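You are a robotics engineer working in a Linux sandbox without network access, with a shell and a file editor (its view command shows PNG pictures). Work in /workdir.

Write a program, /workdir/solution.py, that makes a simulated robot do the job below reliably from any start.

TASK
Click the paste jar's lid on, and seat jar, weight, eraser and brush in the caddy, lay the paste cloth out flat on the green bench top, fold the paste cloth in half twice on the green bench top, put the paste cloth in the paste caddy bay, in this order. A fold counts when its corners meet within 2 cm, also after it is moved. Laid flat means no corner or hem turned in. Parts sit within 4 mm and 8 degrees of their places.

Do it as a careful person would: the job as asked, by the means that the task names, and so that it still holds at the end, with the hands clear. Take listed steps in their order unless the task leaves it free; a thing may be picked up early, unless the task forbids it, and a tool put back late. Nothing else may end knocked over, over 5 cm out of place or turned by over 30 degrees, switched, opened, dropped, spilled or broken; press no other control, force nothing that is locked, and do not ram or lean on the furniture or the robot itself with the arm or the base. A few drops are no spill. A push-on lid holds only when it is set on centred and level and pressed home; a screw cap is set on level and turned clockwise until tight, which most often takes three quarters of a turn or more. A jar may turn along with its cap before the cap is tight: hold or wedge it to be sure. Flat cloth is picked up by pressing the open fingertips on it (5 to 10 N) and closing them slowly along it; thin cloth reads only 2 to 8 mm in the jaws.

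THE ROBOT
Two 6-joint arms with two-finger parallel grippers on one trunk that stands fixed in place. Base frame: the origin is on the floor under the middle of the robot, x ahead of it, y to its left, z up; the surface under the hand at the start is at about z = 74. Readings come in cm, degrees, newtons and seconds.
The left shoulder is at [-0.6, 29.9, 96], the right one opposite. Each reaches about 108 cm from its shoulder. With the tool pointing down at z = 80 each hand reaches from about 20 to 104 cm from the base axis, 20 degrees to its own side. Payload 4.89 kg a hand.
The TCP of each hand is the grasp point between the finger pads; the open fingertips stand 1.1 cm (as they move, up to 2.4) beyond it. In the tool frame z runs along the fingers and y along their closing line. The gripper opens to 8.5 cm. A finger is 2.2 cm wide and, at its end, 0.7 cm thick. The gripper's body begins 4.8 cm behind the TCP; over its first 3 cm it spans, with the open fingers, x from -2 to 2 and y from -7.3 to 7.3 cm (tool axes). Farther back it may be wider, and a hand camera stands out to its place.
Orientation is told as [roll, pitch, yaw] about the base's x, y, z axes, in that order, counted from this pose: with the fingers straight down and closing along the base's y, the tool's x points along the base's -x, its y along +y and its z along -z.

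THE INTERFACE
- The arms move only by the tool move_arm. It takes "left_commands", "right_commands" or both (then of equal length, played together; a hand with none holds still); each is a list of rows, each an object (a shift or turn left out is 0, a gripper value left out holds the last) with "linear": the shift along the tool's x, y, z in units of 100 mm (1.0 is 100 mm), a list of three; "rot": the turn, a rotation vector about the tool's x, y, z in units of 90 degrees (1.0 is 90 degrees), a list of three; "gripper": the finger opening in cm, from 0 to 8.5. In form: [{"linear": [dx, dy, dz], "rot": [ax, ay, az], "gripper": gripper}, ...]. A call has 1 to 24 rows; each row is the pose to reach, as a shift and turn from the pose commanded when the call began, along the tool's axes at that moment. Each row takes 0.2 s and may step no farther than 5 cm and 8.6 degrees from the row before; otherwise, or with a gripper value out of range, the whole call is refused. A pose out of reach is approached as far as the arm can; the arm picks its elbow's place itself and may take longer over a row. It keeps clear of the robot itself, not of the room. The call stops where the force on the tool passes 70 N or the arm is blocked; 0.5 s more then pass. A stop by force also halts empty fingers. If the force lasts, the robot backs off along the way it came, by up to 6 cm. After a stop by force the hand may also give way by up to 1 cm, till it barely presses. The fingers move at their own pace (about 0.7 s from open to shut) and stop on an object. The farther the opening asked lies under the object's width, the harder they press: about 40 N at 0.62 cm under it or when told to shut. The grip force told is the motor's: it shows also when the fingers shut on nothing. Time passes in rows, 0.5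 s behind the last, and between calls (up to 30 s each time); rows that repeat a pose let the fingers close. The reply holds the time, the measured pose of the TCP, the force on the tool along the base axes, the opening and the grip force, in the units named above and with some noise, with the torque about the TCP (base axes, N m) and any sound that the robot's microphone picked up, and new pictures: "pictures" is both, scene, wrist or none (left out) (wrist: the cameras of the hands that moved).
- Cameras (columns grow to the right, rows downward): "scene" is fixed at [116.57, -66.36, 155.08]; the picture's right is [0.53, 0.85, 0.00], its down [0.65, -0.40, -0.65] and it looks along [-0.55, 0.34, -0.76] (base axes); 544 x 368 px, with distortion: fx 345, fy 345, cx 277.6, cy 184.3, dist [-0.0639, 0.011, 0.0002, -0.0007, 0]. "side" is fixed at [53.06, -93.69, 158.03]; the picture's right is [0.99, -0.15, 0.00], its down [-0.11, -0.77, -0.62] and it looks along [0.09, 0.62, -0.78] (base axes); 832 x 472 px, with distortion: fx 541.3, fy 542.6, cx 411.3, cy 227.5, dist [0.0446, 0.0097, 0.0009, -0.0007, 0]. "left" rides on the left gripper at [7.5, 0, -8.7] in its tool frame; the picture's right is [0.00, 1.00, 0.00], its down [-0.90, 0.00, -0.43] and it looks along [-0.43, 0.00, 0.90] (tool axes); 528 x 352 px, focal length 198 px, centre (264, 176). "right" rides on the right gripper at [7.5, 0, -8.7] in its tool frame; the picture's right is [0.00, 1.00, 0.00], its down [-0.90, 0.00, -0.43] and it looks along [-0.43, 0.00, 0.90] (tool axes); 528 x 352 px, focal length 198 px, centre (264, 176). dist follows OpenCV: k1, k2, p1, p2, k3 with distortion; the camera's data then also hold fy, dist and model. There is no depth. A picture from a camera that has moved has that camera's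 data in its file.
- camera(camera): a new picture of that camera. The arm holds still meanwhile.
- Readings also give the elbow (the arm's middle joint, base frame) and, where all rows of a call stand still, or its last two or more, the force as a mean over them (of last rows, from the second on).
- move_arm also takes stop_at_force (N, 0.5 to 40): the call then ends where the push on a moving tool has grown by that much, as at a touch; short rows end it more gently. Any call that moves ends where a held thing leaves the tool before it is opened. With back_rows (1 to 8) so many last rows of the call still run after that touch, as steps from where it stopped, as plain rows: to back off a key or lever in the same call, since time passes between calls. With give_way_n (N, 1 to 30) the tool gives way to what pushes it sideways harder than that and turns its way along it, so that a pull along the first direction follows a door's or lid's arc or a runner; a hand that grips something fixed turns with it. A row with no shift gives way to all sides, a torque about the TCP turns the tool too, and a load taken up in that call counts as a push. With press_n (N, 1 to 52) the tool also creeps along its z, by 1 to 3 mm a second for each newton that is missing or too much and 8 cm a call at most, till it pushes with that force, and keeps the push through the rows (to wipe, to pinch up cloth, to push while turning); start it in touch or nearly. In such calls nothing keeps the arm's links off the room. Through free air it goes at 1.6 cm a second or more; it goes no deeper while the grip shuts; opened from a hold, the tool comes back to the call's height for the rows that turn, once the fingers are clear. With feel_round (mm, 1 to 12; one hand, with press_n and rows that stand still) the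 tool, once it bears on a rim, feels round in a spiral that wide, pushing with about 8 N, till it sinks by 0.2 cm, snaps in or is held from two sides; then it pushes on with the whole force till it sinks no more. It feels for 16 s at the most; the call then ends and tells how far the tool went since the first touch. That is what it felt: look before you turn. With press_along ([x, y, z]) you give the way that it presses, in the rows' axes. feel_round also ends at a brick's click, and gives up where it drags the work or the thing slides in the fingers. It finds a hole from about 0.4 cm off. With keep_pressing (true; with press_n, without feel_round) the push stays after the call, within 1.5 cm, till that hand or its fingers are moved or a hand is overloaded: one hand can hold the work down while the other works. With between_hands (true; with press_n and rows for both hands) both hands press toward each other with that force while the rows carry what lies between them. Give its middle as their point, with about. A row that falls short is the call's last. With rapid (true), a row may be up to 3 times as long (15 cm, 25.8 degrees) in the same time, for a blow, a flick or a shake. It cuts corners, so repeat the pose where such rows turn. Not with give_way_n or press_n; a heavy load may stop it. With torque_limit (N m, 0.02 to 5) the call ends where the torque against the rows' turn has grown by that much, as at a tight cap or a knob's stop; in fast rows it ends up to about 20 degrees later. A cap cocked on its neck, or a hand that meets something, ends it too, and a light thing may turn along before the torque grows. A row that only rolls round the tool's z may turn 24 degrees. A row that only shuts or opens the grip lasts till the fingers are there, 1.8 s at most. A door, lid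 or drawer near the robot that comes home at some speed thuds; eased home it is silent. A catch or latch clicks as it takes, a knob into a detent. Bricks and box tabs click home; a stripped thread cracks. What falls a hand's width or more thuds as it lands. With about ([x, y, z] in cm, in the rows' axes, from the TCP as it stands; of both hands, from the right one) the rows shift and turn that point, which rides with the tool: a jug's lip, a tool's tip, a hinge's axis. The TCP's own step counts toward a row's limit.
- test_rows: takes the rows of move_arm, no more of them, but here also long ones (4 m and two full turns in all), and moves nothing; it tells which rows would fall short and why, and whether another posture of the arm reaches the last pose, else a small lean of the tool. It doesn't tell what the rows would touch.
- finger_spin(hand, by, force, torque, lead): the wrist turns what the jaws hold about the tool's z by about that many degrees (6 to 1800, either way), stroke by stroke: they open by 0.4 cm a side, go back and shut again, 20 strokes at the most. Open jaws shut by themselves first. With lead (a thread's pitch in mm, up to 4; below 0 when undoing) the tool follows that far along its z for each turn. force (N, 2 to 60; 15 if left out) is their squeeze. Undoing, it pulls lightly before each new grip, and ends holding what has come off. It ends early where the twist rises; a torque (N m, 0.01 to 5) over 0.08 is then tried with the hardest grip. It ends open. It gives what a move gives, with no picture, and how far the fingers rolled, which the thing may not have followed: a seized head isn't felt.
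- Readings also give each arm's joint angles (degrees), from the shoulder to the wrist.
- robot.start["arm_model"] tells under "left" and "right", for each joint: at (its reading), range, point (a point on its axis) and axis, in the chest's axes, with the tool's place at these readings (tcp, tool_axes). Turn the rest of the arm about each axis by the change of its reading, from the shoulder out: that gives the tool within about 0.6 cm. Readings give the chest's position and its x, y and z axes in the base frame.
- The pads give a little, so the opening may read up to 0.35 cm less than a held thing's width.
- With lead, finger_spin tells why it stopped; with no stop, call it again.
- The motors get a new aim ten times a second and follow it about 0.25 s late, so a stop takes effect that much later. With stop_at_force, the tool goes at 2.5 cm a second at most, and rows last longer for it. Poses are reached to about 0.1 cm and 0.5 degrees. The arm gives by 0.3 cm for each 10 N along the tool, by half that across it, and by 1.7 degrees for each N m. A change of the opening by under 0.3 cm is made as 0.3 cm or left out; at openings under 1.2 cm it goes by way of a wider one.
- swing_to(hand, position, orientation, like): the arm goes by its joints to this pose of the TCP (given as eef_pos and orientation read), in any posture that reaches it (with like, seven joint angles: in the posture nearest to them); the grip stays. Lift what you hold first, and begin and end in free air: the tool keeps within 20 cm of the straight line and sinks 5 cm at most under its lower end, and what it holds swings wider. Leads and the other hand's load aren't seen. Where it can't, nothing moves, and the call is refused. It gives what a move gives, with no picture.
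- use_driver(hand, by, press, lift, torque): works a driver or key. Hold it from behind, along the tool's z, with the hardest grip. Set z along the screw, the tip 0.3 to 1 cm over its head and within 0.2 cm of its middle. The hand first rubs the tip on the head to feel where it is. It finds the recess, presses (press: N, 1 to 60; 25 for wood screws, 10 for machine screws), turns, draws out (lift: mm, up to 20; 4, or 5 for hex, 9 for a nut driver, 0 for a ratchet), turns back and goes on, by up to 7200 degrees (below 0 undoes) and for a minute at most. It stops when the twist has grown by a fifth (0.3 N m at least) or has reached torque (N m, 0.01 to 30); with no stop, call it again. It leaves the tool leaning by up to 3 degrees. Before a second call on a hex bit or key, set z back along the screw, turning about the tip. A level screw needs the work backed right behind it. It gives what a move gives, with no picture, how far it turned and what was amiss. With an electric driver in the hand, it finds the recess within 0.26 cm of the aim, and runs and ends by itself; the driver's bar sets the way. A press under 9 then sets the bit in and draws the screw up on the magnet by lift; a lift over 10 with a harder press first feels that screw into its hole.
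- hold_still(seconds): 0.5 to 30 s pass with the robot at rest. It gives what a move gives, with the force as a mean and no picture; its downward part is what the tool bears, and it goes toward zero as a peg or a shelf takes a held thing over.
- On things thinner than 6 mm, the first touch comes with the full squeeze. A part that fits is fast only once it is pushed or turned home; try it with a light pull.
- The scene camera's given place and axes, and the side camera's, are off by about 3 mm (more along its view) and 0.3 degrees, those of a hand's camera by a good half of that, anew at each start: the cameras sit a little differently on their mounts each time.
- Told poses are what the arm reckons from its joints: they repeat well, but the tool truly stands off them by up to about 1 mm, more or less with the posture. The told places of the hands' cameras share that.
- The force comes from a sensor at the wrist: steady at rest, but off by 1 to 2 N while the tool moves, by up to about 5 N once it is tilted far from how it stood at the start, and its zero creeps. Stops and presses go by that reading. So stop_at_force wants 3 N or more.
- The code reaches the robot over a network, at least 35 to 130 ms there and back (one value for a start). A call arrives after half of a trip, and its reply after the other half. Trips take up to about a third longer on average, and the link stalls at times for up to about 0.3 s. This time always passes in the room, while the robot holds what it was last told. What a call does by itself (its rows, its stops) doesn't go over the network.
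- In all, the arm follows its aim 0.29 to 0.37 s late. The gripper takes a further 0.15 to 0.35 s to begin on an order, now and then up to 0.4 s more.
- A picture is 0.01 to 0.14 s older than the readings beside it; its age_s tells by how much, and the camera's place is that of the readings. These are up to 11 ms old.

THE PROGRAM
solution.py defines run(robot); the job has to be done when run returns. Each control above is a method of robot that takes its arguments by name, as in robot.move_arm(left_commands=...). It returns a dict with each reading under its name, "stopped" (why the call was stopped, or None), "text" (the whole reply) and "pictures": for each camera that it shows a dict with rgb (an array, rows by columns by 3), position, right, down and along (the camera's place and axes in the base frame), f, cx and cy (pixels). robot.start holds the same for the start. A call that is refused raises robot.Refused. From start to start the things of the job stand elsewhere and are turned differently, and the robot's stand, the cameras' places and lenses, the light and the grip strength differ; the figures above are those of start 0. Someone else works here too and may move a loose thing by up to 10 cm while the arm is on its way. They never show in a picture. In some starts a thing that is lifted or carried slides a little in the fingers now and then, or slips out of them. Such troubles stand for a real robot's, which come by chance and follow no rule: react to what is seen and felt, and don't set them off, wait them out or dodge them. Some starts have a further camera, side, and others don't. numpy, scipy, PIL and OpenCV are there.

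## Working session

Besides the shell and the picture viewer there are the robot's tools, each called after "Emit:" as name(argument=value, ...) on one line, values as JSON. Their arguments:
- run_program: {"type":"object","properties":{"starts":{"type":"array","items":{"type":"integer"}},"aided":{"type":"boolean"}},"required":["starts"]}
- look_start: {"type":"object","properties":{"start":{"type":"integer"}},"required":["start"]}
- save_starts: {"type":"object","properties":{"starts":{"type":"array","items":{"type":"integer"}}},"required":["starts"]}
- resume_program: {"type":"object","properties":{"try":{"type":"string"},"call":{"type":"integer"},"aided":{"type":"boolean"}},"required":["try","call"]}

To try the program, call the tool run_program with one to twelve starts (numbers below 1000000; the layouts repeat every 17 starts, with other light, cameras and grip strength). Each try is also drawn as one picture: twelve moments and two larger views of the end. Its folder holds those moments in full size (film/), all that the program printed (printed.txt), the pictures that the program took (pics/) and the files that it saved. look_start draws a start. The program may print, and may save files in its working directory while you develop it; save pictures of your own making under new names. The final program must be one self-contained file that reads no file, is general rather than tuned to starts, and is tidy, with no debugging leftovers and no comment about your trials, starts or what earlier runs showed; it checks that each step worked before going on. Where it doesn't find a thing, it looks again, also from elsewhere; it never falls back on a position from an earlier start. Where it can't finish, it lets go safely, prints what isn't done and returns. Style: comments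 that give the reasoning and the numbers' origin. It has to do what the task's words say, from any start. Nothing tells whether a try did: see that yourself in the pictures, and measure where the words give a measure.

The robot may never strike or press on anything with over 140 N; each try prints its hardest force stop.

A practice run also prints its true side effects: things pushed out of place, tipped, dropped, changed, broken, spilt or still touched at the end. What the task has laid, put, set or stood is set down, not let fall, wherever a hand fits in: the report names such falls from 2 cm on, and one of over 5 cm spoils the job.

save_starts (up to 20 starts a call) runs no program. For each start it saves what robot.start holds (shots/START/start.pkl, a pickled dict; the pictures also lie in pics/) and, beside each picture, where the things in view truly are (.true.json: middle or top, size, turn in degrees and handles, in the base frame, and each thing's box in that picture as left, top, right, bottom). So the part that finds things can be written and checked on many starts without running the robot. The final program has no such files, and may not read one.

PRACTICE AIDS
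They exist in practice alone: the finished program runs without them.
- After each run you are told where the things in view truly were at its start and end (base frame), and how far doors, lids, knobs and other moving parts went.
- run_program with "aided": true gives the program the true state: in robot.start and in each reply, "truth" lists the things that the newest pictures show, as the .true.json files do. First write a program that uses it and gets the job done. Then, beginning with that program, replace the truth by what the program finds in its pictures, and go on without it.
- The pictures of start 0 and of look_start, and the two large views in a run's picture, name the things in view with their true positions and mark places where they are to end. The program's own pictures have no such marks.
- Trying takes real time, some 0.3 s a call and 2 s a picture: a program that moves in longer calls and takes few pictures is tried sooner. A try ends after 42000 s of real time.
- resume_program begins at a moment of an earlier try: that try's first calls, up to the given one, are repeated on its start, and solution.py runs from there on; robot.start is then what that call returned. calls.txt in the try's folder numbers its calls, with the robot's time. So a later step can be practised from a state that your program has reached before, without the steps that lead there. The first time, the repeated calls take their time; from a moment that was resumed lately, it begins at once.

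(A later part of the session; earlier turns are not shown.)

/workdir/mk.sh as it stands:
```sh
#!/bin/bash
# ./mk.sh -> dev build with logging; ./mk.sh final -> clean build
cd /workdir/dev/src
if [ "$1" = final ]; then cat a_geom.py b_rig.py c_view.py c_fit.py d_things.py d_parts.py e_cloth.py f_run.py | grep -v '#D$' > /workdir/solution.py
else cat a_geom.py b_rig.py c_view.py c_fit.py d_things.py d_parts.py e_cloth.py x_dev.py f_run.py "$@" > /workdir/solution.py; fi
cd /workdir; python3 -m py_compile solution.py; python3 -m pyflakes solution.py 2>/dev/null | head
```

```bash
cd /workdir && cp -r dev/src dev/src_v12 && cat dev/src/e_cloth.py
```

```text
# ---------------------------------------------------------------- the cloth

SIDE = 25.0         # the cloth's edge, measured
OVERHANG = 1.8      # enough for the pads; from about 2.2 cm on a hem droops
PATIENCE = 3000     # seconds after which the cloth is given up: five times what the job needs
MARGIN = 1.5        # from a corner to the middle of the 2.2 cm wide finger
TUG = 0.15          # how far, on balance, the fingers take a hem along as they are drawn out
THICKER_THAN = {1: 0.215, 2: 0.305, 3: 0.35}    # in the jaws, one to four layers read 0.16, 0.24, 0.32, 0.4
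ROLLS = {"right": 90, "left": -90}      # these put each hand's camera on its outer side


def straight_side(outline, outward, within=30, rounded=0.7):
    """The ends, anticlockwise, of the longest straight side that faces about this bearing. Its
    corners may be rounded off by so much."""
    def rim(facing, depth=0.7):
        out = outline @ unit(facing)
        return outline[out > out.max() - depth]

    facing = max(np.arange(outward - within, outward + within + 0.1),
                 key=lambda a: len(rim(a)) - np.std(rim(a) @ unit(a)))
    out, along = turned(rim(facing), -facing).T
    ends = np.percentile(rim(facing, rounded) @ unit(facing + 90), [0, 100])
    return turned(np.stack([np.polyval(np.polyfit(along, out, 1), ends), ends], -1), facing)


def length(side):
    return norm(side[1] - side[0])


def centre_of(outline):
    moments = cv2.moments(np.float32(outline))
    return np.array([moments["m10"], moments["m01"]]) / moments["m00"]


def best_side(outline):
    """The side to hang a cloth from: a long one, as it is likely to be a hem, but none longer than
    a hem can be. One of the full length is best, as nothing can be turned in at its ends. A
    quarter turn to bring it to the front counts as much as 2 cm less length."""
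    def merit(side):
        long, turn = length(side), wrap(bearing(side[1] - side[0]) + 90)
        return min(long, SIDE - 1) + 2 * (long > SIDE - 0.7) - 15 * (long > SIDE + 2) - abs(turn) / 45

    return max((straight_side(outline, facing, 22) for facing in range(0, 360, 45)), key=merit)


def lacking(outline):
    """How far the outline stays, at the worst, inside the flat cloth's square that fits it best."""
    points = np.float32(outline)
    centre, _, angle = cv2.minAreaRect(points)
    corners = [centre + turned([SIDE / 2, SIDE / 2], angle + a) for a in range(0, 360, 90)]
    rim = [a + s * (b - a) for a, b in zip(corners, np.roll(corners, 1, 0)) for s in np.arange(0, 1, 0.1)]
    return -min(cv2.pointPolygonTest(points, tuple(p), True) for p in rim)


def extent(outline):
    """The shorter and the longer side of the smallest oblong around an outline."""
    return np.sort(cv2.minAreaRect(np.float32(outline))[1])


def at_edge(y, aim):
    """Where the fingertips go to take an overhang at y: the pads' nearer corner just short of
    the bench, their middle at the cloth's height."""
    return at([-1.1 * abs(unit(aim)[1]), y + unit(aim)[1]], BENCH + 0.3)


class ClothWork:
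    """Flattening, folding and stowing. A hem is slid out over the bench's front edge and taken
    with one finger under it and one on top: unlike a pinch, that leaves no ridge and keeps the
    layers as they lie."""

    def __init__(self, rig, hand, caddy):
        self.rig, self.caddy = rig, caddy
        self.hand = self.eye = hand     # for all that needs only one, and for looking
        self.y = caddy[1] - 20.7 - 2 - SIDE / 2     # the work's middle: the spread cloth clears the caddy by 2 cm
        self.tray = self.tray_home = None
        self.place = np.array([caddy[0], self.y])   # where the cloth is expected
        self.aims, self.tips = {}, {}   # of the hands that hold a hem, as they took it
        self.widest = self.idle = 0     # the share of the cloth that came open, and the tries since

    # -- seeing

    def view(self, hand, place, distance):
        self.rig.park(OTHER[hand])
        shot = self.rig.look(hand, at(place, BENCH), distance, tool(0))
        self.rig.park(OTHER[self.hand])
        return shot

    def choose_eye(self):
        """The hands' cameras differ in exposure. One that burns the bare bench out to white can't
        tell the cloth from it, and the other hand then does the looking."""
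        white = {}
        for hand in (self.hand, OTHER[self.hand]):
            plan = Plan(self.view(hand, (12, self.y), 36), (2, self.y - 15), (18, self.y + 15))
            white[hand] = np.mean(plan.rgb[..., 0] > 240)
            if white[hand] < 0.3:
                break
        self.eye = min(white, key=white.get)
        log('eye',white)  #D

    def outline(self, around, distance=36, height=0.2, boxed=False):
        """The cloth's outline, from a picture taken over it and mapped at the height of its rim.
        It is sought along the bench if it isn't where it is expected."""
        for place in np.array([around, (14, -35), (32, -35), (14, -65), (14, -5), (32, -5)], float):
            for _ in range(3):
                shot = self.view(self.eye if place[0] < 24 else self.hand, place, distance)
                plan = Plan(shot, (max(-6, place[0] - 24), place[1] - 30), place + [20, 30], BENCH + height)
                mask = cloth_mask(plan, boxed)
                if mask.sum() < 50 * plan.scale ** 2:
                    break
                outline = plan.outline(mask)
                middle = (outline.min(0) + outline.max(0)) / 2
                if norm(middle - place) < 6:
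                    return outline
                place = middle.clip((5, -80), (45, 5))
        raise Trouble("the cloth was not found")

    def lower_corner(self, hand):
        """The corner of the lying half as seen past the fingers that hold the other half, and
        whether it is clear of their slanting outline in the picture. Blur takes 0.15 cm off it."""
        outward = np.array([-1, 1 if hand == "left" else -1])
        expected = np.array([4.5, self.y + outward[1] * SIDE / 2])
        shot = self.rig.picture(hand)
        plan = Plan(shot, expected - [6, 7], expected + [8, 7], BENCH + 0.2)
        mask = cloth_mask(plan)
        if not mask.any():
            return expected * np.nan, False
        outline = plan.outline(mask)
        corner = outline[np.argmax(outline @ outward)] + 0.15 * outward
        column, row = project(shot, at(corner, BENCH + 0.2))
        return corner, row < 186 + 0.62 * abs(column - shot["cx"])

    # -- the tray

    def shift_tray(self, to_x, cloth):
        """Takes the tray by its front wall, as far from the cloth as can be, and slides it."""
        rig, hand = self.rig, self.hand
        spots = [self.tray[:2] + turned([-9.85, y], self.tray[3]) for y in (7.5, 0, -7.5)]
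        spot = max(spots, key=lambda spot: min(5, -cv2.pointPolygonTest(np.float32(cloth), tuple(spot), True)))
        shift = np.array([to_x - self.tray[0], 0, 0])
        ahead = np.maximum(shift, 0)    # the lean has to do for the far end of the way
        yaw = rig.facing(hand, spot, self.tray[3] + 90)
        point, axes = rig.level_jaws(hand, at(spot, BENCH + 2.6) + ahead, yaw, 2.5)
        rig.travel(hand, point - ahead, axes, 84, grip=2.5)
        rig.shift(hand, [0, 0, -1.7], step=1, stop_at_force=6)
        rig.grip(hand, 0)
        rig.st(hand,'tray')  #D
        if 0.1 < rig.width(hand) < 0.8:
            rig.shift(hand, shift, step=2)
        rig.grip(hand, 2.5)
        rig.rise(hand, 7)

    def measure_tray(self, near):
        for distance, yaw in ((36, 0), (30, 40), (30, -40)):
            shot = self.rig.look(self.hand, at(near, BENCH), distance, tool(yaw))
            pose, share = fit(shot, TRAY, np.array([*near[:2], BENCH, 0]), 8, 12, rows=1000)
            self.rig.err('tray',pose,share)  #D
            if share > 0.35:
                self.tray = pose
                return
        raise Trouble("the tray was not found")

    def move_tray(self, to_x, cloth):
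        for _ in range(4):
            if abs(self.tray[0] - to_x) < 1:
                return
            self.shift_tray(to_x, cloth)
            self.measure_tray([(self.tray[0] + to_x) / 2, self.tray[1]])
        raise Trouble("the tray does not move")

    def make_room(self):
        """The spread cloth needs 28.5 cm from the edge, so the tray is pushed back for the while."""
        self.rig.tag='eye'  #D
        self.choose_eye()
        self.rig.tag='tray'  #D
        cloth = self.outline(self.place, 36, 0.6, boxed=True)
        self.measure_tray(self.place if self.tray is None else self.tray)
        if self.tray_home is None:
            self.tray_home = self.tray
        self.move_tray(39.7, cloth)
        self.place = self.tray[:2]

    def return_tray(self):
        if self.tray_home is not None:
            self.rig.park(OTHER[self.hand])
            self.measure_tray(self.tray)
            self.move_tray(self.tray_home[0], self.caddy[None, :2])

    # -- opening the heap

    def pinches(self, outline):
        """Places and closing lines for a pinch, the best first: 4 cm in from what looks like a
        corner, else in the heap's middle. The jaws must not come down on or astride a wall."""
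        walls = np.concatenate([placed(TRAY, self.tray), placed(BAY_WALL, self.caddy)])[:, :2]
        corners = sorted(corners_of(outline), key=lambda corner: corner[0] + 0.02 * corner[1][0])
        options = [(point + 4 * unit(diagonal - 18), diagonal - 18) for _, point, diagonal in corners]
        options += [(centre_of(outline), line_of) for line_of in (90, 45, 0)]
        return [(place, line_of) for place, line_of in options if place[0] > 3 and self.pincher(place, line_of) and
                (np.abs(turned(walls - place, -line_of)) - [3.3, 1.2]).max(1).min() > 0]

    def pincher(self, place, line_of):
        """The hand, yaw and pose that suit a pinch best, if any can also do the drag after it."""
        rig, options = self.rig, []
        for hand in OTHER:
            for yaw in (line_of + 90, line_of - 90):
                pose = rig.level_jaws(hand, at(place, BENCH + 3), yaw, 5)
                hung = rig.reaching(hand, at([-7, self.y], 112), yaw - line_of - 40)
                rolls = abs(rig.roll(hand, *pose)), abs(rig.roll(hand, *hung))
                lean = norm(yaw_and_lean(pose[1])[1])
                if max(rolls) < 168 and rig.stretch(hand, *pose) < rig.SPAN:
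                    options.append((lean + 0.03 * sum(rolls), (hand, yaw, pose)))
        return min(options, key=lambda option: option[0], default=(0, None))[1]

    def pinch(self, hand, pose):
        """Presses the tips, 5 cm apart, on the cloth and shuts them. Tells whether they hold."""
        rig = self.rig
        rig.park(OTHER[hand])
        rig.travel(hand, *pose, 85, grip=5)
        rig.shift(hand, [0, 0, -3.5], step=1, stop_at_force=4)
        rig.press(hand, 8, 2, grip=0)
        rig.rise(hand, 3)
        rig.st(hand,'pinch')  #D
        if rig.width(hand) < 0.1:
            rig.grip(hand, 5)
            return False
        return True

    def drag(self, outline, choice):
        """Hangs the cloth from a corner, out beyond the edge, and draws it up over the edge, which
        combs it open. It hangs 40 degrees askew so that one hem after the other is drawn straight."""
        rig, pinches = self.rig, self.pinches(outline)
        if not pinches:
            raise Trouble("there is no place to pinch the cloth")
        place, line_of = pinches[choice % len(pinches)]
        hand, yaw, pose = self.pincher(place, line_of)
        if not self.pinch(hand, pose):
            return False
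        askew, y = yaw - line_of - 40, self.y - 1
        rig.go(hand, rig.reaching(hand, at(place, 95), yaw), rig.reaching(hand, at(place - [6, 0], 112), yaw),
               rig.reaching(hand, at([-7, y], 112), askew))
        over_edge = (-7, 5), (2, 4), (24, 3.8)
        rig.go(hand, *[rig.reaching(hand, at([x, y], BENCH + up), askew) for x, up in over_edge], step=3)
        rig.grip(hand, 3)
        rig.rise(hand, 5)
        return True

    # -- sliding

    def slide(self, place, line_of, to, turn=0):
        """Presses the open fingertips on the cloth, along a line through place, and leads it. The
        wrist gives way at first, so that both tips bear though the cloth is thicker under one. It
        follows their turn by 95 percent. In a wide turn it swings out over the edge, to keep its
        far corners off what stands behind."""
        rig, hand, turn = self.rig, self.hand, turn / 0.95
        via = (place + to) / 2
        via[0] -= np.clip(via[0] - 5.5, 0, 7 * unit(turn)[1] ** 4)
        yaw = rig.facing(hand, place, line_of + 90 + turn / 2) - turn / 2
        rig.travel(hand, at(place, BENCH + 4), tool(yaw), BENCH + 9, grip=8.5)
        rig.shift(hand, [0, 0, -3.8], step=1, stop_at_force=3.5)
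        rig.press(hand, 14, 8, give_way_n=1)
        point, axes = rig.pose(hand)
        log('  level',(point-at(place,BENCH)).round(2),yaw_and_lean(axes)[1].round(1),'turn',round(turn))  #D
        rig.go(hand, (point + at(via - place, 0), spin(turn / 2) @ axes),
               (point + at(to - place, 0), spin(turn) @ axes), step=1.2, turn=4, press_n=6)
        with suppress(Trouble):     # the robot may take the lifting off for the loss of a held thing
            rig.rise(hand, 3)
        rig.rise(hand, BENCH + 7.3 - rig.pose(hand)[0][2])

    def bring_out(self, outline, side, y, askew=0, rough=False, overhang=OVERHANG):
        """Slides a side out over the edge, and returns the outline and the side as they then lie.
        Turned askew, only one end stands out. A drooping hem looks shorter from above than it is,
        so the last slide always starts from on the bench, where the hem can be measured. A limp
        hem droops every time and a rough side never lies true, so less will do at a second go."""
        whole = length(side)
        for slides in range(7):
            middle, along = side.mean(0), bearing(side[1] - side[0])
            turn = wrap(askew - 90 - along)
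            ready = side[:, 0].min() > 0.2 and abs(turn) < 20
            # The fingers press a little this side of the centre: cloth buckles where it is pushed.
            lever = np.maximum(0.8 * turned(centre_of(outline) - middle, -along), [-99, 4])
            target = [(-overhang if ready else 1.5) + length(side) / 2 * abs(unit(askew)[1]), y]
            to, part = target + turned(lever, along + turn), np.clip(turn, -100, 100)
            self.slide(middle + turned(lever, along), along, to, part)
            self.rig.tag='out'  #D
            outline = self.outline(to, 28 if askew else 36)
            side = straight_side(outline, along - 90 + part, 20, 2)
            self.rig.cl('out %s %s'%(ready,side.round(1).tolist()))  #D
            if length(side) < 0.7 * whole:
                break
            ends = side[:, 0] if askew == 0 else side[:, 0].min()
            off, out = np.abs(ends + overhang).max(), outline[outline[:, 0] < -1, 1]
            if ready and (off < 0.7 or slides > 2 and (off < 1.05 or rough and out.size and np.ptp(out) > 16)):
< truncated lines 292-321 >
...elf.aims}, step=1.5)

    def held_at(self, x, height, y=None, turn=0):
        """The poses that bring the middle between the two hands' fingertips to x, y and height."""
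        middle = np.mean(list(self.tips.values()), 0)[:2]
        to = np.array([x, middle[1] if y is None else y])
        return {hand: slanted(at(to + turned(tip[:2] - middle, turn), BENCH + height), self.aims[hand], ROLLS[hand])
                for hand, tip in self.tips.items()}

    def paths(self, profile, **place):
        return {hand: [self.held_at(x, height, **place)[hand] for x, height in profile] for hand in OTHER}

    def take_hem(self, outline, side, rough=False):
        """Takes a side by both ends. Where a shoulder stands close, the hands point askew to keep
        the wrists off the robot and off each other: the least aims that do, with a margin if any
        is to be had, are used."""
        rig = self.rig
        outline, side = self.bring_out(outline, side, self.y, rough=rough)
        out = outline[outline[:, 0] < -0.7, 1]
        ys = {"right": out.min() + MARGIN, "left": out.max() - MARGIN}
        for margin, right in itertools.product((1.5, 0.7, 0), sorted(range(-55, 20, 5), key=abs)):
            for left in (0.5 * right, right, right - 10):
                self.aims = {"right": right, "left": left}
                self.tips = {"right": at_edge(ys["right"] + margin / 3, right),
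                             "left": at_edge(ys["left"] - margin / 3, left)}
                way = [(-6, 12), (-8, 3), (-3.5, -margin), (0, -margin), (10, 10), (-5, 26), (-5, 15)]
                if rig.gap(self.held_at(0, 0)) > 12.5 and rig.stretch("right", *self.held_at(-5, 10)["right"]) > 15:
                    if all(rig.can(self.paths(way, y=side[:, 1].mean() + aside)) for aside in (0, margin)):
                        self.bite(ys, ROLLS)
                        return side
                    log('  aims',margin,self.aims,rig.why[:160])  #D
        raise Trouble("the two hands cannot get at the hem")

    def take_corner(self, hand, roll, outline, side, y, askew, layers):
        """Takes all the layers at the one end of a side that stands out when it lies askew. If the
        jaws read too little, a layer lies further in, and the corner is brought further out. The
        innermost of four is then held well enough by the others."""
        for overhang, least in ((OVERHANG, layers), (OVERHANG + 0.8, min(layers, 3))):
            outline, side = self.bring_out(outline, side, y, askew, overhang=overhang)
            self.rig.report('OVER %s'%side.round(1).tolist())  #D
            self.aims = {hand: bearing(side[0] - side[1]) - 90}
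            self.rig.park(OTHER[hand])
            self.bite({hand: side[0, 1] - MARGIN if askew > 0 else side[1, 1] + MARGIN}, {hand: roll})
            if self.rig.width(hand) > THICKER_THAN[least - 1]:
                return side
            self.let_go(6)
        raise Trouble("a layer stays out of the fingers")

    # -- the steps

    def farthest(self, height):
        """How far in the two hands can take the hem at this height, up to 25 cm."""
        rig = self.rig
        return max(x for x in np.arange(25, -5, -0.5)
                   if all(rig.stretch(hand, *pose) < rig.SPAN for hand, pose in self.held_at(x, height).items()))

    def relay(self, outline, side, trail):
        """Hangs the cloth from one side and lays it anew, combed up over the edge or else trailed
        down a shallow ramp toward the robot, on which the lower hem grazes the bench instead of
        rolling under. The ramp starts just over the hanging length of 23.2 cm, and so is only for
        a single layer: a cloth that hangs shorter would end on the floor."""
        rig = self.rig
        self.take_hem(outline, side, rough=True)
        if trail and max(rig.width(hand) for hand in OTHER) < THICKER_THAN[1]:
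            far = self.farthest(25)
            log('far',far)  #D
            rig.move(self.paths([(1, 4), (9, 16), (far, 26)]), step=4)
            ramp = (far, 23.7), (far - 6, 21), (far - 10, 18.3), (far - 17, 11), (min(1, far - 22), 4), (-4, 1)
            rig.move(self.paths(ramp), step=1.7)
        else:
            far = min(24, self.farthest(3.5))
            log('comb',far)  #D
            rig.move(self.paths([(2, 8), (-2, 18), (-4.5, 27), (-4.5, 14), (3, 7), (far, 3.5)]), step=3)
        self.let_go()

    def pull_in(self, outline, flat):
        """Draws the cloth from the edge onto the bench, as far as the room allows, and squares
        it if it is flat. It is led by its far part, as it buckles where it is pushed."""
        centre = centre_of(outline)
        askew = wrap(cv2.minAreaRect(np.float32(outline))[2], 90) if flat else 0
        inward, along = turned(outline - centre, -askew).T
        band = along[np.abs(inward - inward.max() + 4.5) < 1]
        lead = np.array([max(inward.max() - 4.5, 2 - centre[0]), (band.min() + band.max()) / 2])
        self.slide(centre + turned(lead, askew), 90 + askew, lead + [28.3 - inward.max(), self.y], -askew)

    def flatten(self):
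        """Opens the cloth until its outline is the full square, well inside the bench top, and
        returns that outline. It is hung from its best side and laid anew as long as that opens it
        further. Trailing opens wide folds, combing a tucked corner, and they take turns where
        nothing is gained. With over a quarter hidden it may hang short, and is only combed. A heap,
        or a cloth that stays doubled, is dragged over the edge."""
        misses = pulls = 0
        while self.rig.last["time"] < PATIENCE:
            self.rig.tag='laid'  #D
            boxed = self.place[0] > 24
            outline = self.outline(self.place, 36, 0.6 if boxed else 0.2, boxed)
            self.place, side = centre_of(outline), best_side(outline)
            area = cv2.contourArea(np.float32(outline)) / SIDE ** 2
            self.rig.cl('LAID area %.2f lack %.1f side %.1f idle %d'%(area,lacking(outline),length(side),self.idle))  #D
            if area > self.widest + 0.04:
                self.widest, self.idle = area, 0
            # A corner that curls in by 1.2 cm leaves the outline 0.5 cm short. Where laying anew
            # changes nothing, more of that is put down to the picture.
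            flat, inside = lacking(outline) < 0.45 + 0.15 * self.idle, outline[:, 0].min() > 1.1
            if flat and inside:
                self.widest = self.idle = 0
                return outline
            if pulls and not inside and (flat or outline[:, 0].max() < 27):
                pulls -= 1
                self.pull_in(outline, flat)
            elif self.place[0] > 24 or length(side) < 17 or self.idle >= (2 if area < 0.65 else 4):
                self.widest = self.idle = pulls = 0
                if not self.drag(outline, misses // 2):
                    misses, self.idle, self.widest = misses + 1, 4, 1
                    continue
            else:
                self.idle, pulls = self.idle + 1, 3
                self.relay(outline, side, 0.72 < area < 1 and self.idle % 2)
            self.place, misses = np.array([13, self.y]), 0
        raise Trouble("the cloth does not come flat")

    def lay_half(self):
        """Lifts the held cloth clear, lets it hang before the edge and draws half of it up onto
        the bench. Returns the middle and the turn of the hem that then lies there. It hung
        square to the hands, so a turn of over 3 degrees would be the picture's error."""
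        rig, stops = self.rig, ((10, 5.3), (7.5, 4.2), (5.5, 3.4))
        for _ in range(3):
            rig.move(self.paths([(2, 8), (-2, 17), (-4.5, 26), (-4.5, 19)]), step=3.5)
            rig.move(self.paths([(7, 18), (16, 14), (17.5, 10.5), (13, 7)]), step=1.7)
            hem = None
            for stop in stops:
                rig.move(self.paths([stop]), step=1.7)
                rig.tag='half'  #D
                (left, left_clear), (right, right_clear) = self.lower_corner("left"), self.lower_corner("right")
                rig.cl('half %s %s %s %s'%(left.round(1),left_clear,right.round(1),right_clear))  #D
                if abs(norm(left - right) - SIDE - 0.4) < 1 and abs(left[0] - right[0]) < 2.5:
                    hem = (left + right) / 2, np.clip(bearing(left - right) - 90, -3, 3)
                    if left_clear and right_clear:
                        break
            if hem:
                return hem
        raise Trouble("the lower half does not lie straight")

    def fold_under(self, outline):
        """The first fold: the held hem comes back over the lower one, so that the cloth needn't
        turn over in the fingers."""
        rig = self.rig
        hem = self.take_hem(outline, best_side(outline))
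        in_hand = np.mean(list(self.tips.values()), 0)[:2] - hem.mean(0)
        slope = wrap(bearing(hem[0] - hem[1]) - 90)
        middle, turn = self.lay_half()
        x, y = middle + in_hand + TUG * self.ahead()
        rig.move(self.paths([(x + 1.5, 2.6), (x, 1.7)], y=y, turn=turn - slope), step=1)
        rig.note('down')  #D
        self.let_go()
        rig.tag='fold1'  #D
        outline = self.outline([10, self.y], 30, 0.8)
        rig.cl('FOLD1 %s'%extent(outline).round(1))  #D
        if np.any(np.abs(extent(outline) - [SIDE / 2 + 0.6, SIDE + 1]) > [1, 1.3]):
            raise Trouble("the first fold is out of true")
        return outline

    def rolling(self, left, right):
        """A hand's way from the strip's right end over to its left. It rolls by half a turn, ahead
        of the cloth, and bows 1.2 cm inward: so the lower layer is dragged along the least. It still
        gives way by 1.2 cm along the strip and 0.3 cm inward, so the hand ends that much farther."""
        along = (left - right) / norm(left - right)
        aim = bearing(along) - 90
        start = at_edge(right[1] + MARGIN, aim)[:2]
        end = start + (2 * ((left + right) / 2 - start) @ along + 1.2) * along + 0.3 * unit(aim)
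        arc = ((0, 0.3, 0, -90), (0.03, 3, 0, -80), (0.25, 7.5, 0.8, -20), (0.5, 9.5, 1.2, 50),
               (0.7, 7.5, 0.9, 90), (0.87, 4.3, 0, 100), (1, 2.1, 0, 90))
        return aim, [slanted(at(start + share * (end - start) + inward * unit(aim), BENCH + height), aim, roll)
                     for share, height, inward, roll in arc]

    def roller(self, askew):
        """The hand that can do the second fold, and the y at which it can."""
        for y in np.arange(self.y, -5, 4):
            right = np.array([-OVERHANG, y - SIDE / 2])
            aim, way = self.rolling(right + SIDE * unit(90 + askew), right)
            back = way[0][0] - at(6 * unit(aim), 0) - [0, 3, 0]
            for hand in sorted(OTHER, key=lambda hand: abs(self.rig.heading(hand, *way[3]))):
                self.rig.park(OTHER[hand])
                if self.rig.can({hand: [(back + [0, 0, 10], way[0][1]), (back, way[0][1]), *way]}):
                    return hand, y
                log('  strip',hand,y,self.rig.why[:200])  #D
        raise Trouble("neither hand can do the second fold")

    def fold_over(self, outline):
        """The second fold: the two right corners are taken and rolled over onto the left ones.
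        The strip lies 15 degrees askew, so that only they overhang."""
        rig, askew = self.rig, -15
        hand, y = self.roller(askew)
        side = self.take_corner(hand, -90, outline, straight_side(outline, 180, rounded=2), y, askew, 2)
        rig.go(hand, *self.rolling(*side)[1][1:], step=1.4)
        rig.cam(hand,'arcend'); rig.cl('arcend')  #D
        self.let_go()
        rig.tag='fold2'  #D
        outline = self.outline([9, y + 6], 26, 0.8)
        rig.report('FOLD2 %s'%extent(outline).round(1))  #D
        if extent(outline)[1] > SIDE / 2 + 2.3:
            raise Trouble("the second fold is out of true")
        return outline

    def stow(self, outline):
        """The packet is taken where its four corners lie, so that they cannot part. It hangs 16 cm
        long by its diagonal, and is trailed into the bay along that. The bay's floor is 0.8 cm
        up, and at a slant of 45 degrees the finger's links still clear its wall."""
        rig, bay = self.rig, self.caddy[:2]
        hand, side = rig.nearer(bay), straight_side(outline, 170, 35, 2)
        self.take_corner(hand, ROLLS[hand], outline, side, side[:, 1].mean(), 15, 4)

        def way(origin, along, aim, steps):
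            poses = [slanted(at(origin + far * unit(along), BENCH + height), aim, ROLLS[hand], slant)
                     for far, height, slant in steps]
            return [rig.within_reach(hand, *pose, 1) for pose in poses]

        aim = self.aims[hand]
        ramp = way(bay + [-4.6, 4.4], -30, 0, [(14.5, 20, 40), (14.5, 16.8, 40), (10.5, 14.7, 40), (8, 12.9, 40),
                                               (3.3, 8, 42), (0.6, 3.6, 45), (0, 2.5, 45)])
        rig.go(hand, *way(self.tips[hand][:2], aim, aim, [(1, 4, 55), (5, 12, 45), (10, 20, 40)]), step=2)
        rig.go(hand, ramp[0], step=3.5)
        rig.go(hand, *ramp[1:], step=1.5)
        rig.grip(hand, 1.4)
        out = (1.5, 0.7), (3.2, 2.5), (4, 7)
        rig.go(hand, *[(rig.pose(hand)[0] + [-back, 0, up], None) for back, up in out], step=1.5)
        self.place = bay
        rig.tag='bay'  #D
        plan = Plan(rig.look(hand, at(bay, BENCH), 30), bay - [24, 14], bay + 14, BENCH + 1.8)
        mask = cloth_mask(plan, boxed=True)
        rig.report('BAY %s'%([extent(plan.outline(mask)).round(1),(plan.outline(mask).mean(0)-bay).round(1)] if mask.any() else None))  #D
        if not mask.any():
            raise Trouble("the cloth is not in the bay")
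        outline = plan.outline(mask)
        if np.abs(outline.mean(0) - bay).max() > 4 or extent(outline)[1] > SIDE / 2 + 4:
            raise Trouble("the cloth does not lie folded in the bay")

    def put_down(self):
        """Lays whatever is still held on the bench, and takes both hands away."""
        rig = self.rig
        holding = {hand: rig.pose(hand) for hand in OTHER if 0.1 < rig.width(hand) < 1.3}
        if holding:
            middle = np.mean([point for point, _ in holding.values()], 0)
            stops = [at(middle, max(middle[2], 90)), at([15, self.y], max(middle[2], 90)), at([8, self.y], BENCH + 7)]
            rig.move({hand: [rig.within_reach(hand, point + stop - middle, axes) for stop in stops]
                      for hand, (point, axes) in holding.items()}, step=3)
        rig.grip(OTHER, 3)
        for hand, apart in (("left", 3), ("right", -3)):
            point, axes = rig.pose(hand)
            if point[2] < 88:
                with suppress(Trouble):
                    rig.go(hand, rig.within_reach(hand, point + [0, apart, 8], axes))
        rig.park(OTHER[self.hand])

    def fold_and_stow(self):
        self.stow(self.fold_over(self.fold_under(self.flatten())))
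```

```bash
cd /workdir && cat dev/src/f_run.py dev/src/x_dev.py dev/src/c_view.py
```

```text
# ---------------------------------------------------------------- the job

# The others are what numpy and OpenCV raise when a picture shows too little to measure.
FAULTS = (Trouble, ValueError, IndexError, cv2.error)


def first_views(rig):
    """Every camera as it stands, then the hands' cameras as the wrists turn on the spot."""
    yield from (camera for camera in ("scene", "side", "left", "right") if camera in rig.robot.start["pictures"])
    for roll, hand in itertools.product((-45, 45, -90, 90), OTHER):
        point = rig.pose(hand)[0]
        rig.go(hand, (point, tool(rig.heading(hand, point) + roll)))
        yield hand


def survey(rig):
    """Finds the caddy and sets the working frame: x runs inward from the bench's front edge, y
    to the left from the bay's middle. Returns the caddy's pose in it. A wrong fit finds a third
    of the edges at the most."""
    for camera in first_views(rig):
        caddy, share = find_caddy(rig.picture(camera))
        if share > 0.5:
            rig.reframe(caddy, caddy[3])
            x, turn = front_edge([rig.picture("scene")], (-45, -60), (-15, 10))
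            rig.reframe([x, 0], turn)
            return np.array([-x, 0, BENCH, -turn])
    raise Trouble("the caddy was not found")


def calibrate_hand(rig, parts):
    """A hand's camera sits up to 3 mm off, more than the pockets allow. The caddy's known shape
    shows its error; the edge is then measured again from close by."""
    rig.tag='cal'  #D
    hand, target = parts.hand, parts.seat_of(ERASER)[:3] + [0, 0, 1]
    rig.park(OTHER[hand])
    shots = [rig.look(hand, target, 21, tool(rig.outward(hand, target) + roll)) for roll in (-70, 0, 70)]
    caddy, share, error = calibrate(shots, CADDY, parts.caddy)
    rig.err('caddy',caddy,share); log('cam',hand,error.round(2))  #D
    if share > 0.65:
        parts.caddy, rig.camera_errors[hand] = caddy, error
    rig.tag='edge'  #D
    shots = [rig.look(parts.hand, at([6, y], BENCH), 30, tool(0)) for y in (-15, -50)]
    x, turn = front_edge(shots, (-3, -75), (3, 10), FINGER_ROW)
    rig.reframe([x, 0], turn)
    parts.caddy = np.array([*turned(parts.caddy[:2] - [x, 0], -turn), BENCH, parts.caddy[3] - turn])
    rig.frame_err()  #D


def persist(step, tidy, tries=6):
    """Does a step; when it goes wrong, tidies up and starts it afresh."""
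    for left in reversed(range(tries)):
        try:
            return step()
        except FAULTS:
            import sys; log('TROUBLE',repr(sys.exception()))  #D
            with suppress(*FAULTS):
                tidy()
            if not left:
                raise


def work(rig, parts, to_do):
    """The job's steps in their order. Each is struck off the list once it has been checked."""
    calibrate_hand(rig, parts)
    persist(parts.close_jar, parts.put_back)
    to_do.pop(0)
    for part in SEATED:
        persist(lambda: parts.seat(part), parts.put_back)
        to_do.pop(0)

    cloth = ClothWork(rig, parts.hand, parts.caddy)
    to_do.append("put the tray back")
    try:
        persist(cloth.make_room, cloth.put_down)
        persist(cloth.fold_and_stow, cloth.put_down, 16)
        to_do.pop(0)
    finally:
        persist(cloth.return_tray, cloth.put_down)
        to_do.pop()

    rig.tag='final'  #D
    for part in parts.displaced():
        to_do.append(f"seat the {part.name} again")
        persist(lambda: parts.seat(part), parts.put_back)
        to_do.pop()


def run(robot):
    rig = Rig(robot)
    rig = Dev(robot)  #D
    to_do = ["click the lid on", *(f"seat the {part.name}" for part in SEATED),
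             "lay the cloth out, fold it twice and put it in the bay"]
    try:
        parts = PartsWork(rig, survey(rig))
        try:
            work(rig, parts, to_do)
        finally:
            for hand in OTHER:
                rig.park(hand)
    except FAULTS as trouble:
        log('ABORT',trouble)  #D
        print(f"Stopped: {trouble}. Not done: {'; '.join(to_do) or 'take the hands away'}.")
    except Exception:  #D
        import traceback; log(traceback.format_exc())  #D
    rig.finish()  #D
import glob,os,re,pickle,json,time
np.set_printoptions(legacy='1.25',suppress=True)
LIMIT=2000
LOG=open('log.txt','w')
def log(*a): print(*a,file=LOG,flush=True)
def startno():
    m=re.search(r'start(\d+)',os.getcwd()); return int(m.group(1)) if m else None
NAMES={'lid':'jar lid','jar':'paste jar','weight':'brass weight','eraser':'eraser','brush':'paste brush','caddy':'paste caddy bay','tray':'drip tray'}
class Dev(Rig):
    """logs only: nothing of the truth reaches the program"""
    def __init__(s,robot):
        super().__init__(robot); s.truth={}; s.n=0; s.tag='v'; s.ncall=0; s.tr(robot.start); s.t0=time.time()
    def tr(s,o):
        for t in o.get('truth') or []: s.truth[t['name']]=t
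    def call(s,c,**a):
        if s.last['time']>LIMIT: raise RuntimeError('dev time limit')
        o=super().call(c,**a); s.tr(o); s.ncall+=1
        if o.get('stopped') and 'stop_at_force' not in a: log('  STOP',o['time'],o['stopped'][:100])
        for l in o.get('text','').split('\n'):
            if 'short' in l or 'heard' in l: log('  NOTE',o['time'],l[:170])
        return o
    def where(s,n):
        t=s.truth.get(NAMES[n])
        return None if t is None else np.array([*s.local(t.get('centre',t.get('top'))),t['yaw']+90-bearing(s.axes[:,0])])
    def err(s,n,pose,q):
        w=s.where(n)
        log('saw',n,'q%.2f'%q,*([] if w is None else [(pose-w)[:2].round(2),round(wrap(pose[3]-w[3],180),1) if n in('caddy','tray','eraser','brush') else '']))
    def offset(s,n):
        w,c=s.where(n),s.where('caddy'); P={'jar':JAR,'weight':WEIGHT,'eraser':ERASER,'brush':BRUSH}.get(n)
        if w is None or c is None: return ''
        if P is None: return (w-s.where('jar'))[:3].round(1)
        return '%s z%s tilt%s'%((turned(w[:2]-c[:2],-c[3])-P.seat[:2]).round(2),s.truth[NAMES[n]]['foot_top_z'][0],s.truth[NAMES[n]]['tilt'])
    def frame_err(s):
        t=s.truth.get('green bench top')
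        if t: log('frame',(s.local(t['top'])[:2]-[40,-49.1]).round(2),round(wrap(t['yaw']+90-bearing(s.axes[:,0])),2),s.shoulder('left')[:2].round(),s.shoulder('right')[:2].round())
    def corners(s): return s.local(s.truth['paste cloth']['own_corners'])
    def picture(s,c):
        p=dict(super().picture(c)); s.n+=1; q=dict(p); q['truth']=json.loads(json.dumps(s.truth)); q['frame']=(s.origin,bearing(s.axes[:,0])); q['hand']=(c,s.pose(c),s.width(c)) if c in OTHER else None
        if 'paste cloth' in s.truth: q['corners']=s.corners(); q['open']=s.truth['paste cloth']['lies_open']
        pickle.dump(q,open('p%03d_%s.pkl'%(s.n,s.tag),'wb')); return p
    def cam(s,c,tag):
        old,s.tag=s.tag,tag; p=s.picture(c); s.tag=old; return p
    def note(s,tag): s.cam('right',tag); s.cl(tag)
    def st(s,h,tag=''):
        l=s.last; p,R=s.pose(h); y,le=yaw_and_lean(R); log(tag,'t',l['time'],h,p.round(1),round(y),le.round(),'F',l[h+'_contact_force'],'w',l[h+'_grip_width'])
    def cl(s,tag=''):
        if 'paste cloth' not in s.truth: return log(tag)
        log(tag,'|',str((s.corners()-[0,0,74]).round(1).tolist()).replace(', ',' '),s.truth['paste cloth']['lies_open'],round(s.truth['paste cloth']['top_z']-74,1))
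    def report(s,tag):
        if 'paste cloth' not in s.truth: return log(tag)
        C=s.corners(); c=C[:,:2].mean(0); log(tag,'|',round(max(norm(p-q) for p in C for q in C),1),c.round(1),str((C-at(c,74)).round(1).tolist()).replace(', ',' '),s.truth['paste cloth']['lies_open'])
    def finish(s):
        global LIMIT; LIMIT=1e9; s.cam('scene','end'); log('END',s.last['time'],'calls',s.ncall,'real',round(time.time()-s.t0))


# ---------------------------------------------------------------- pictures

BENCH = 74.0    # height of the bench top, from the interface


def project(shot, points):
    """Pixel columns and rows of points, with OpenCV's lens model where the camera has one."""
    d = np.asarray(points, float) - shot["position"]
    depth = np.maximum(d @ shot["along"], 1e-3)
    x, y = d @ shot["right"] / depth, d @ shot["down"] / depth
    if shot.get("dist") is not None:
        k1, k2, p1, p2, k3 = shot["dist"]
        r = np.minimum(x * x + y * y, 4)
        gain = 1 + r * (k1 + r * (k2 + r * k3))
        x, y = (x * gain + 2 * p1 * x * y + p2 * (r + 2 * x * x),
                y * gain + 2 * p2 * x * y + p1 * (r + 2 * y * y))
    return np.stack([shot["f"] * x + shot["cx"], shot.get("fy", shot["f"]) * y + shot["cy"]], -1)


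def on_level(shot, pixels, z):
    """Where the rays through these pixels of a hand's camera meet the level z."""
    x, y = np.moveaxis((pixels - np.array([shot["cx"], shot["cy"]])) / shot["f"], -1, 0)
    rays = shot["along"] + x[..., None] * shot["right"] + y[..., None] * shot["down"]
    return shot["position"][:2] + rays[..., :2] * (z - shot["position"][2]) / np.minimum(rays[..., 2:], -1e-3)


def sample(image, pixels):
    rows = np.moveaxis(pixels[..., ::-1] - 0.5, -1, 0)
    return np.stack([ndimage.map_coordinates(image[..., c], rows, float, 1, "nearest")
                     for c in range(image.shape[2])], -1)


class Plan:
    """A picture redrawn as a map of the level plane z, within a box of the working frame."""

    def __init__(self, shot, low, high, z=BENCH, scale=5, rows=1000):
        self.low, self.scale = np.array(low, float), scale
        self.x, self.y = np.meshgrid(*[np.arange(a, b, 1 / scale) for a, b in zip(low, high)], indexing="ij")
        pixels = project(shot, np.stack([self.x, self.y, np.full_like(self.x, z)], -1))
        self.seen = np.all((pixels > 1) & (pixels < [shot["rgb"].shape[1] - 1, min(rows, len(shot["rgb"]) - 1)]), -1)
        self.rgb = sample(shot["rgb"], pixels) + 1

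    def outline(self, mask):
        rings = cv2.findContours(mask.astype(np.uint8), cv2.RETR_EXTERNAL, cv2.CHAIN_APPROX_NONE)[0]
        return max(rings, key=cv2.contourArea)[:, 0, ::-1] / self.scale + self.low


def tints(rgb):
    """Redness, blueness and brightness as logarithms, so that dim and bright light look alike."""
    log = np.log(rgb)
    return log[..., 0] - log[..., 1], log[..., 2] - log[..., 1], log[..., 1]


def tints_off_bench(rgb, seen=True):
    """The tints less the bench's own, which takes out the camera's colour cast. The bench is
    the greenest thing in view."""
    red, blue, light = tints(ndimage.gaussian_filter(rgb, (0.8, 0.8, 0)))
    seen = np.broadcast_to(seen, red.shape)
    lit = seen & (light > np.percentile(light[seen], 90) - 0.7)
    green = red + blue
    bench = lit & (red < np.percentile(red[lit & (green < np.percentile(green[lit], 60))], 10) + 0.06)
    return [t - np.median(t[bench]) for t in (red, blue, light)]


def largest(mask):
    labels, _ = ndimage.label(mask)
    return ndimage.binary_fill_holes(labels == 1 + np.argmax(np.bincount(labels.ravel(), minlength=2)[1:]))


def burnt_out(plan):
    """Where red and green are both at the sensor's limit, and where blue is too. The limit falls
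    off by a fifth toward a picture's rim, but the colours' ratio stays, so that is taken from
    where green is at its highest. Sunlit bench is greener."""
    smooth = ndimage.gaussian_filter(plan.rgb, (1.3, 1.3, 0))
    limit = np.percentile(smooth[plan.seen], 99.5, 0)
    red, green, blue = np.moveaxis(smooth / limit, -1, 0)
    ratio = np.clip(np.percentile((red / green)[plan.seen & (green > 0.98)], 80), 0.96, 1)
    burnt = (green > 0.8) & (red < green + 0.06) & ((red > ratio * green - 0.012) | (smooth[..., 0] > 255))
    burnt &= (limit[0] > 165) & (smooth[..., 0] > 0.96 * smooth[..., 1])
    return burnt, burnt & (blue > green - 0.012) & (smooth[..., 2] > 0.93 * smooth[..., 1])


def cloth_mask(plan, boxed=False):
    """The cloth is yellow, or burnt out in sunlight. Sure patches of cloth and of other things
    are grown until they meet at the sharpest edge between them. Beyond the bench's edge only
    light yellow is sure, as the floor may be brown or sunlit; pure white may be the tray."""
    red, blue, light = tints_off_bench(plan.rgb, plan.seen)
    yellow = (red > 0.1) & (blue < -0.2 - 1.6 * np.maximum(red - 0.27, 0))
    yellow &= light > np.where(plan.x < 0.5, -0.7, -1.4)
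    burnt, white = burnt_out(plan)
    like = (yellow | burnt) & plan.seen
    core = ndimage.binary_erosion(like & (yellow | ~white & (plan.x > 0) & (not boxed)), iterations=3)
    core = ndimage.binary_fill_holes(core & largest(ndimage.binary_dilation(core, iterations=6)))
    if core.sum() < 4 * plan.scale ** 2:
        return core & False
    pale = (red > 0.1) & (light > 0) & (blue < 0.1) & (plan.x > 0)
    seeds = core + 2 * ~ndimage.binary_dilation(like | pale, iterations=3) * ~core
    seeds[ndimage.distance_transform_edt(~core) > 3.3 * plan.scale] = 2
    colours = np.clip(128 + np.stack([500 * red, 150 * blue, 100 * light], -1) - [60, 0, 0], 0, 255)
    grown = cv2.watershed(colours.astype(np.uint8), seeds.astype(np.int32))
    return largest(ndimage.binary_opening(grown != 2) & ndimage.binary_dilation(grown == 1))


def corners_of(outline, arm=4.5):
    """Places where an outline turns like a corner of the cloth: two straight hems at a right
    angle. Each comes as (flaw, point, bearing of the diagonal), the likeliest first."""
    way = np.append(0, np.cumsum(np.linalg.norm(np.diff(outline, axis=0), axis=1)))
    ring = np.stack([np.interp(np.arange(0, way[-1], 0.25), way, c) for c in outline.T], -1)
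    steps, found = np.arange(3, round(4 * arm)), []
    for k, point in enumerate(ring):
        hems = [ring.take(k + way * steps, 0, mode="wrap") for way in (1, -1)]
        fits = [np.linalg.svd(hem - hem.mean(0), full_matrices=False) for hem in hems]
        a, b = (fit[2][0] * np.sign(fit[2][0] @ (hem[-1] - hem[0])) for fit, hem in zip(fits, hems))
        angle = wrap(bearing(b) - bearing(a))
        if 55 < abs(angle) < 125:
            corner = hems[0].mean(0) + a * np.linalg.solve(np.stack([a, -b], 1), hems[1].mean(0) - hems[0].mean(0))[0]
            inside = cv2.pointPolygonTest(np.float32(ring), tuple(corner + 2 * (a + b)), False) > 0
            flaw = sum(fit[1][1] for fit in fits) + abs(abs(angle) - 90) / 25 + norm(corner - point)
            found += [(flaw, corner, bearing(a + b))] * inside
    best = []
    for corner in sorted(found, key=lambda corner: corner[0]):
        best += [corner] * all(norm(corner[1] - other[1]) > 3 for other in best)
    return best
```

```bash
cd /workdir && ./mk.sh && python3 dev/lint.py; tail -3 solution.py
```

```text
unused is_blue {'light'}
unused finish {'LIMIT'}
attrs? set()
    except Exception:  #D
        import traceback; log(traceback.format_exc())  #D
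    rig.finish()  #D
```

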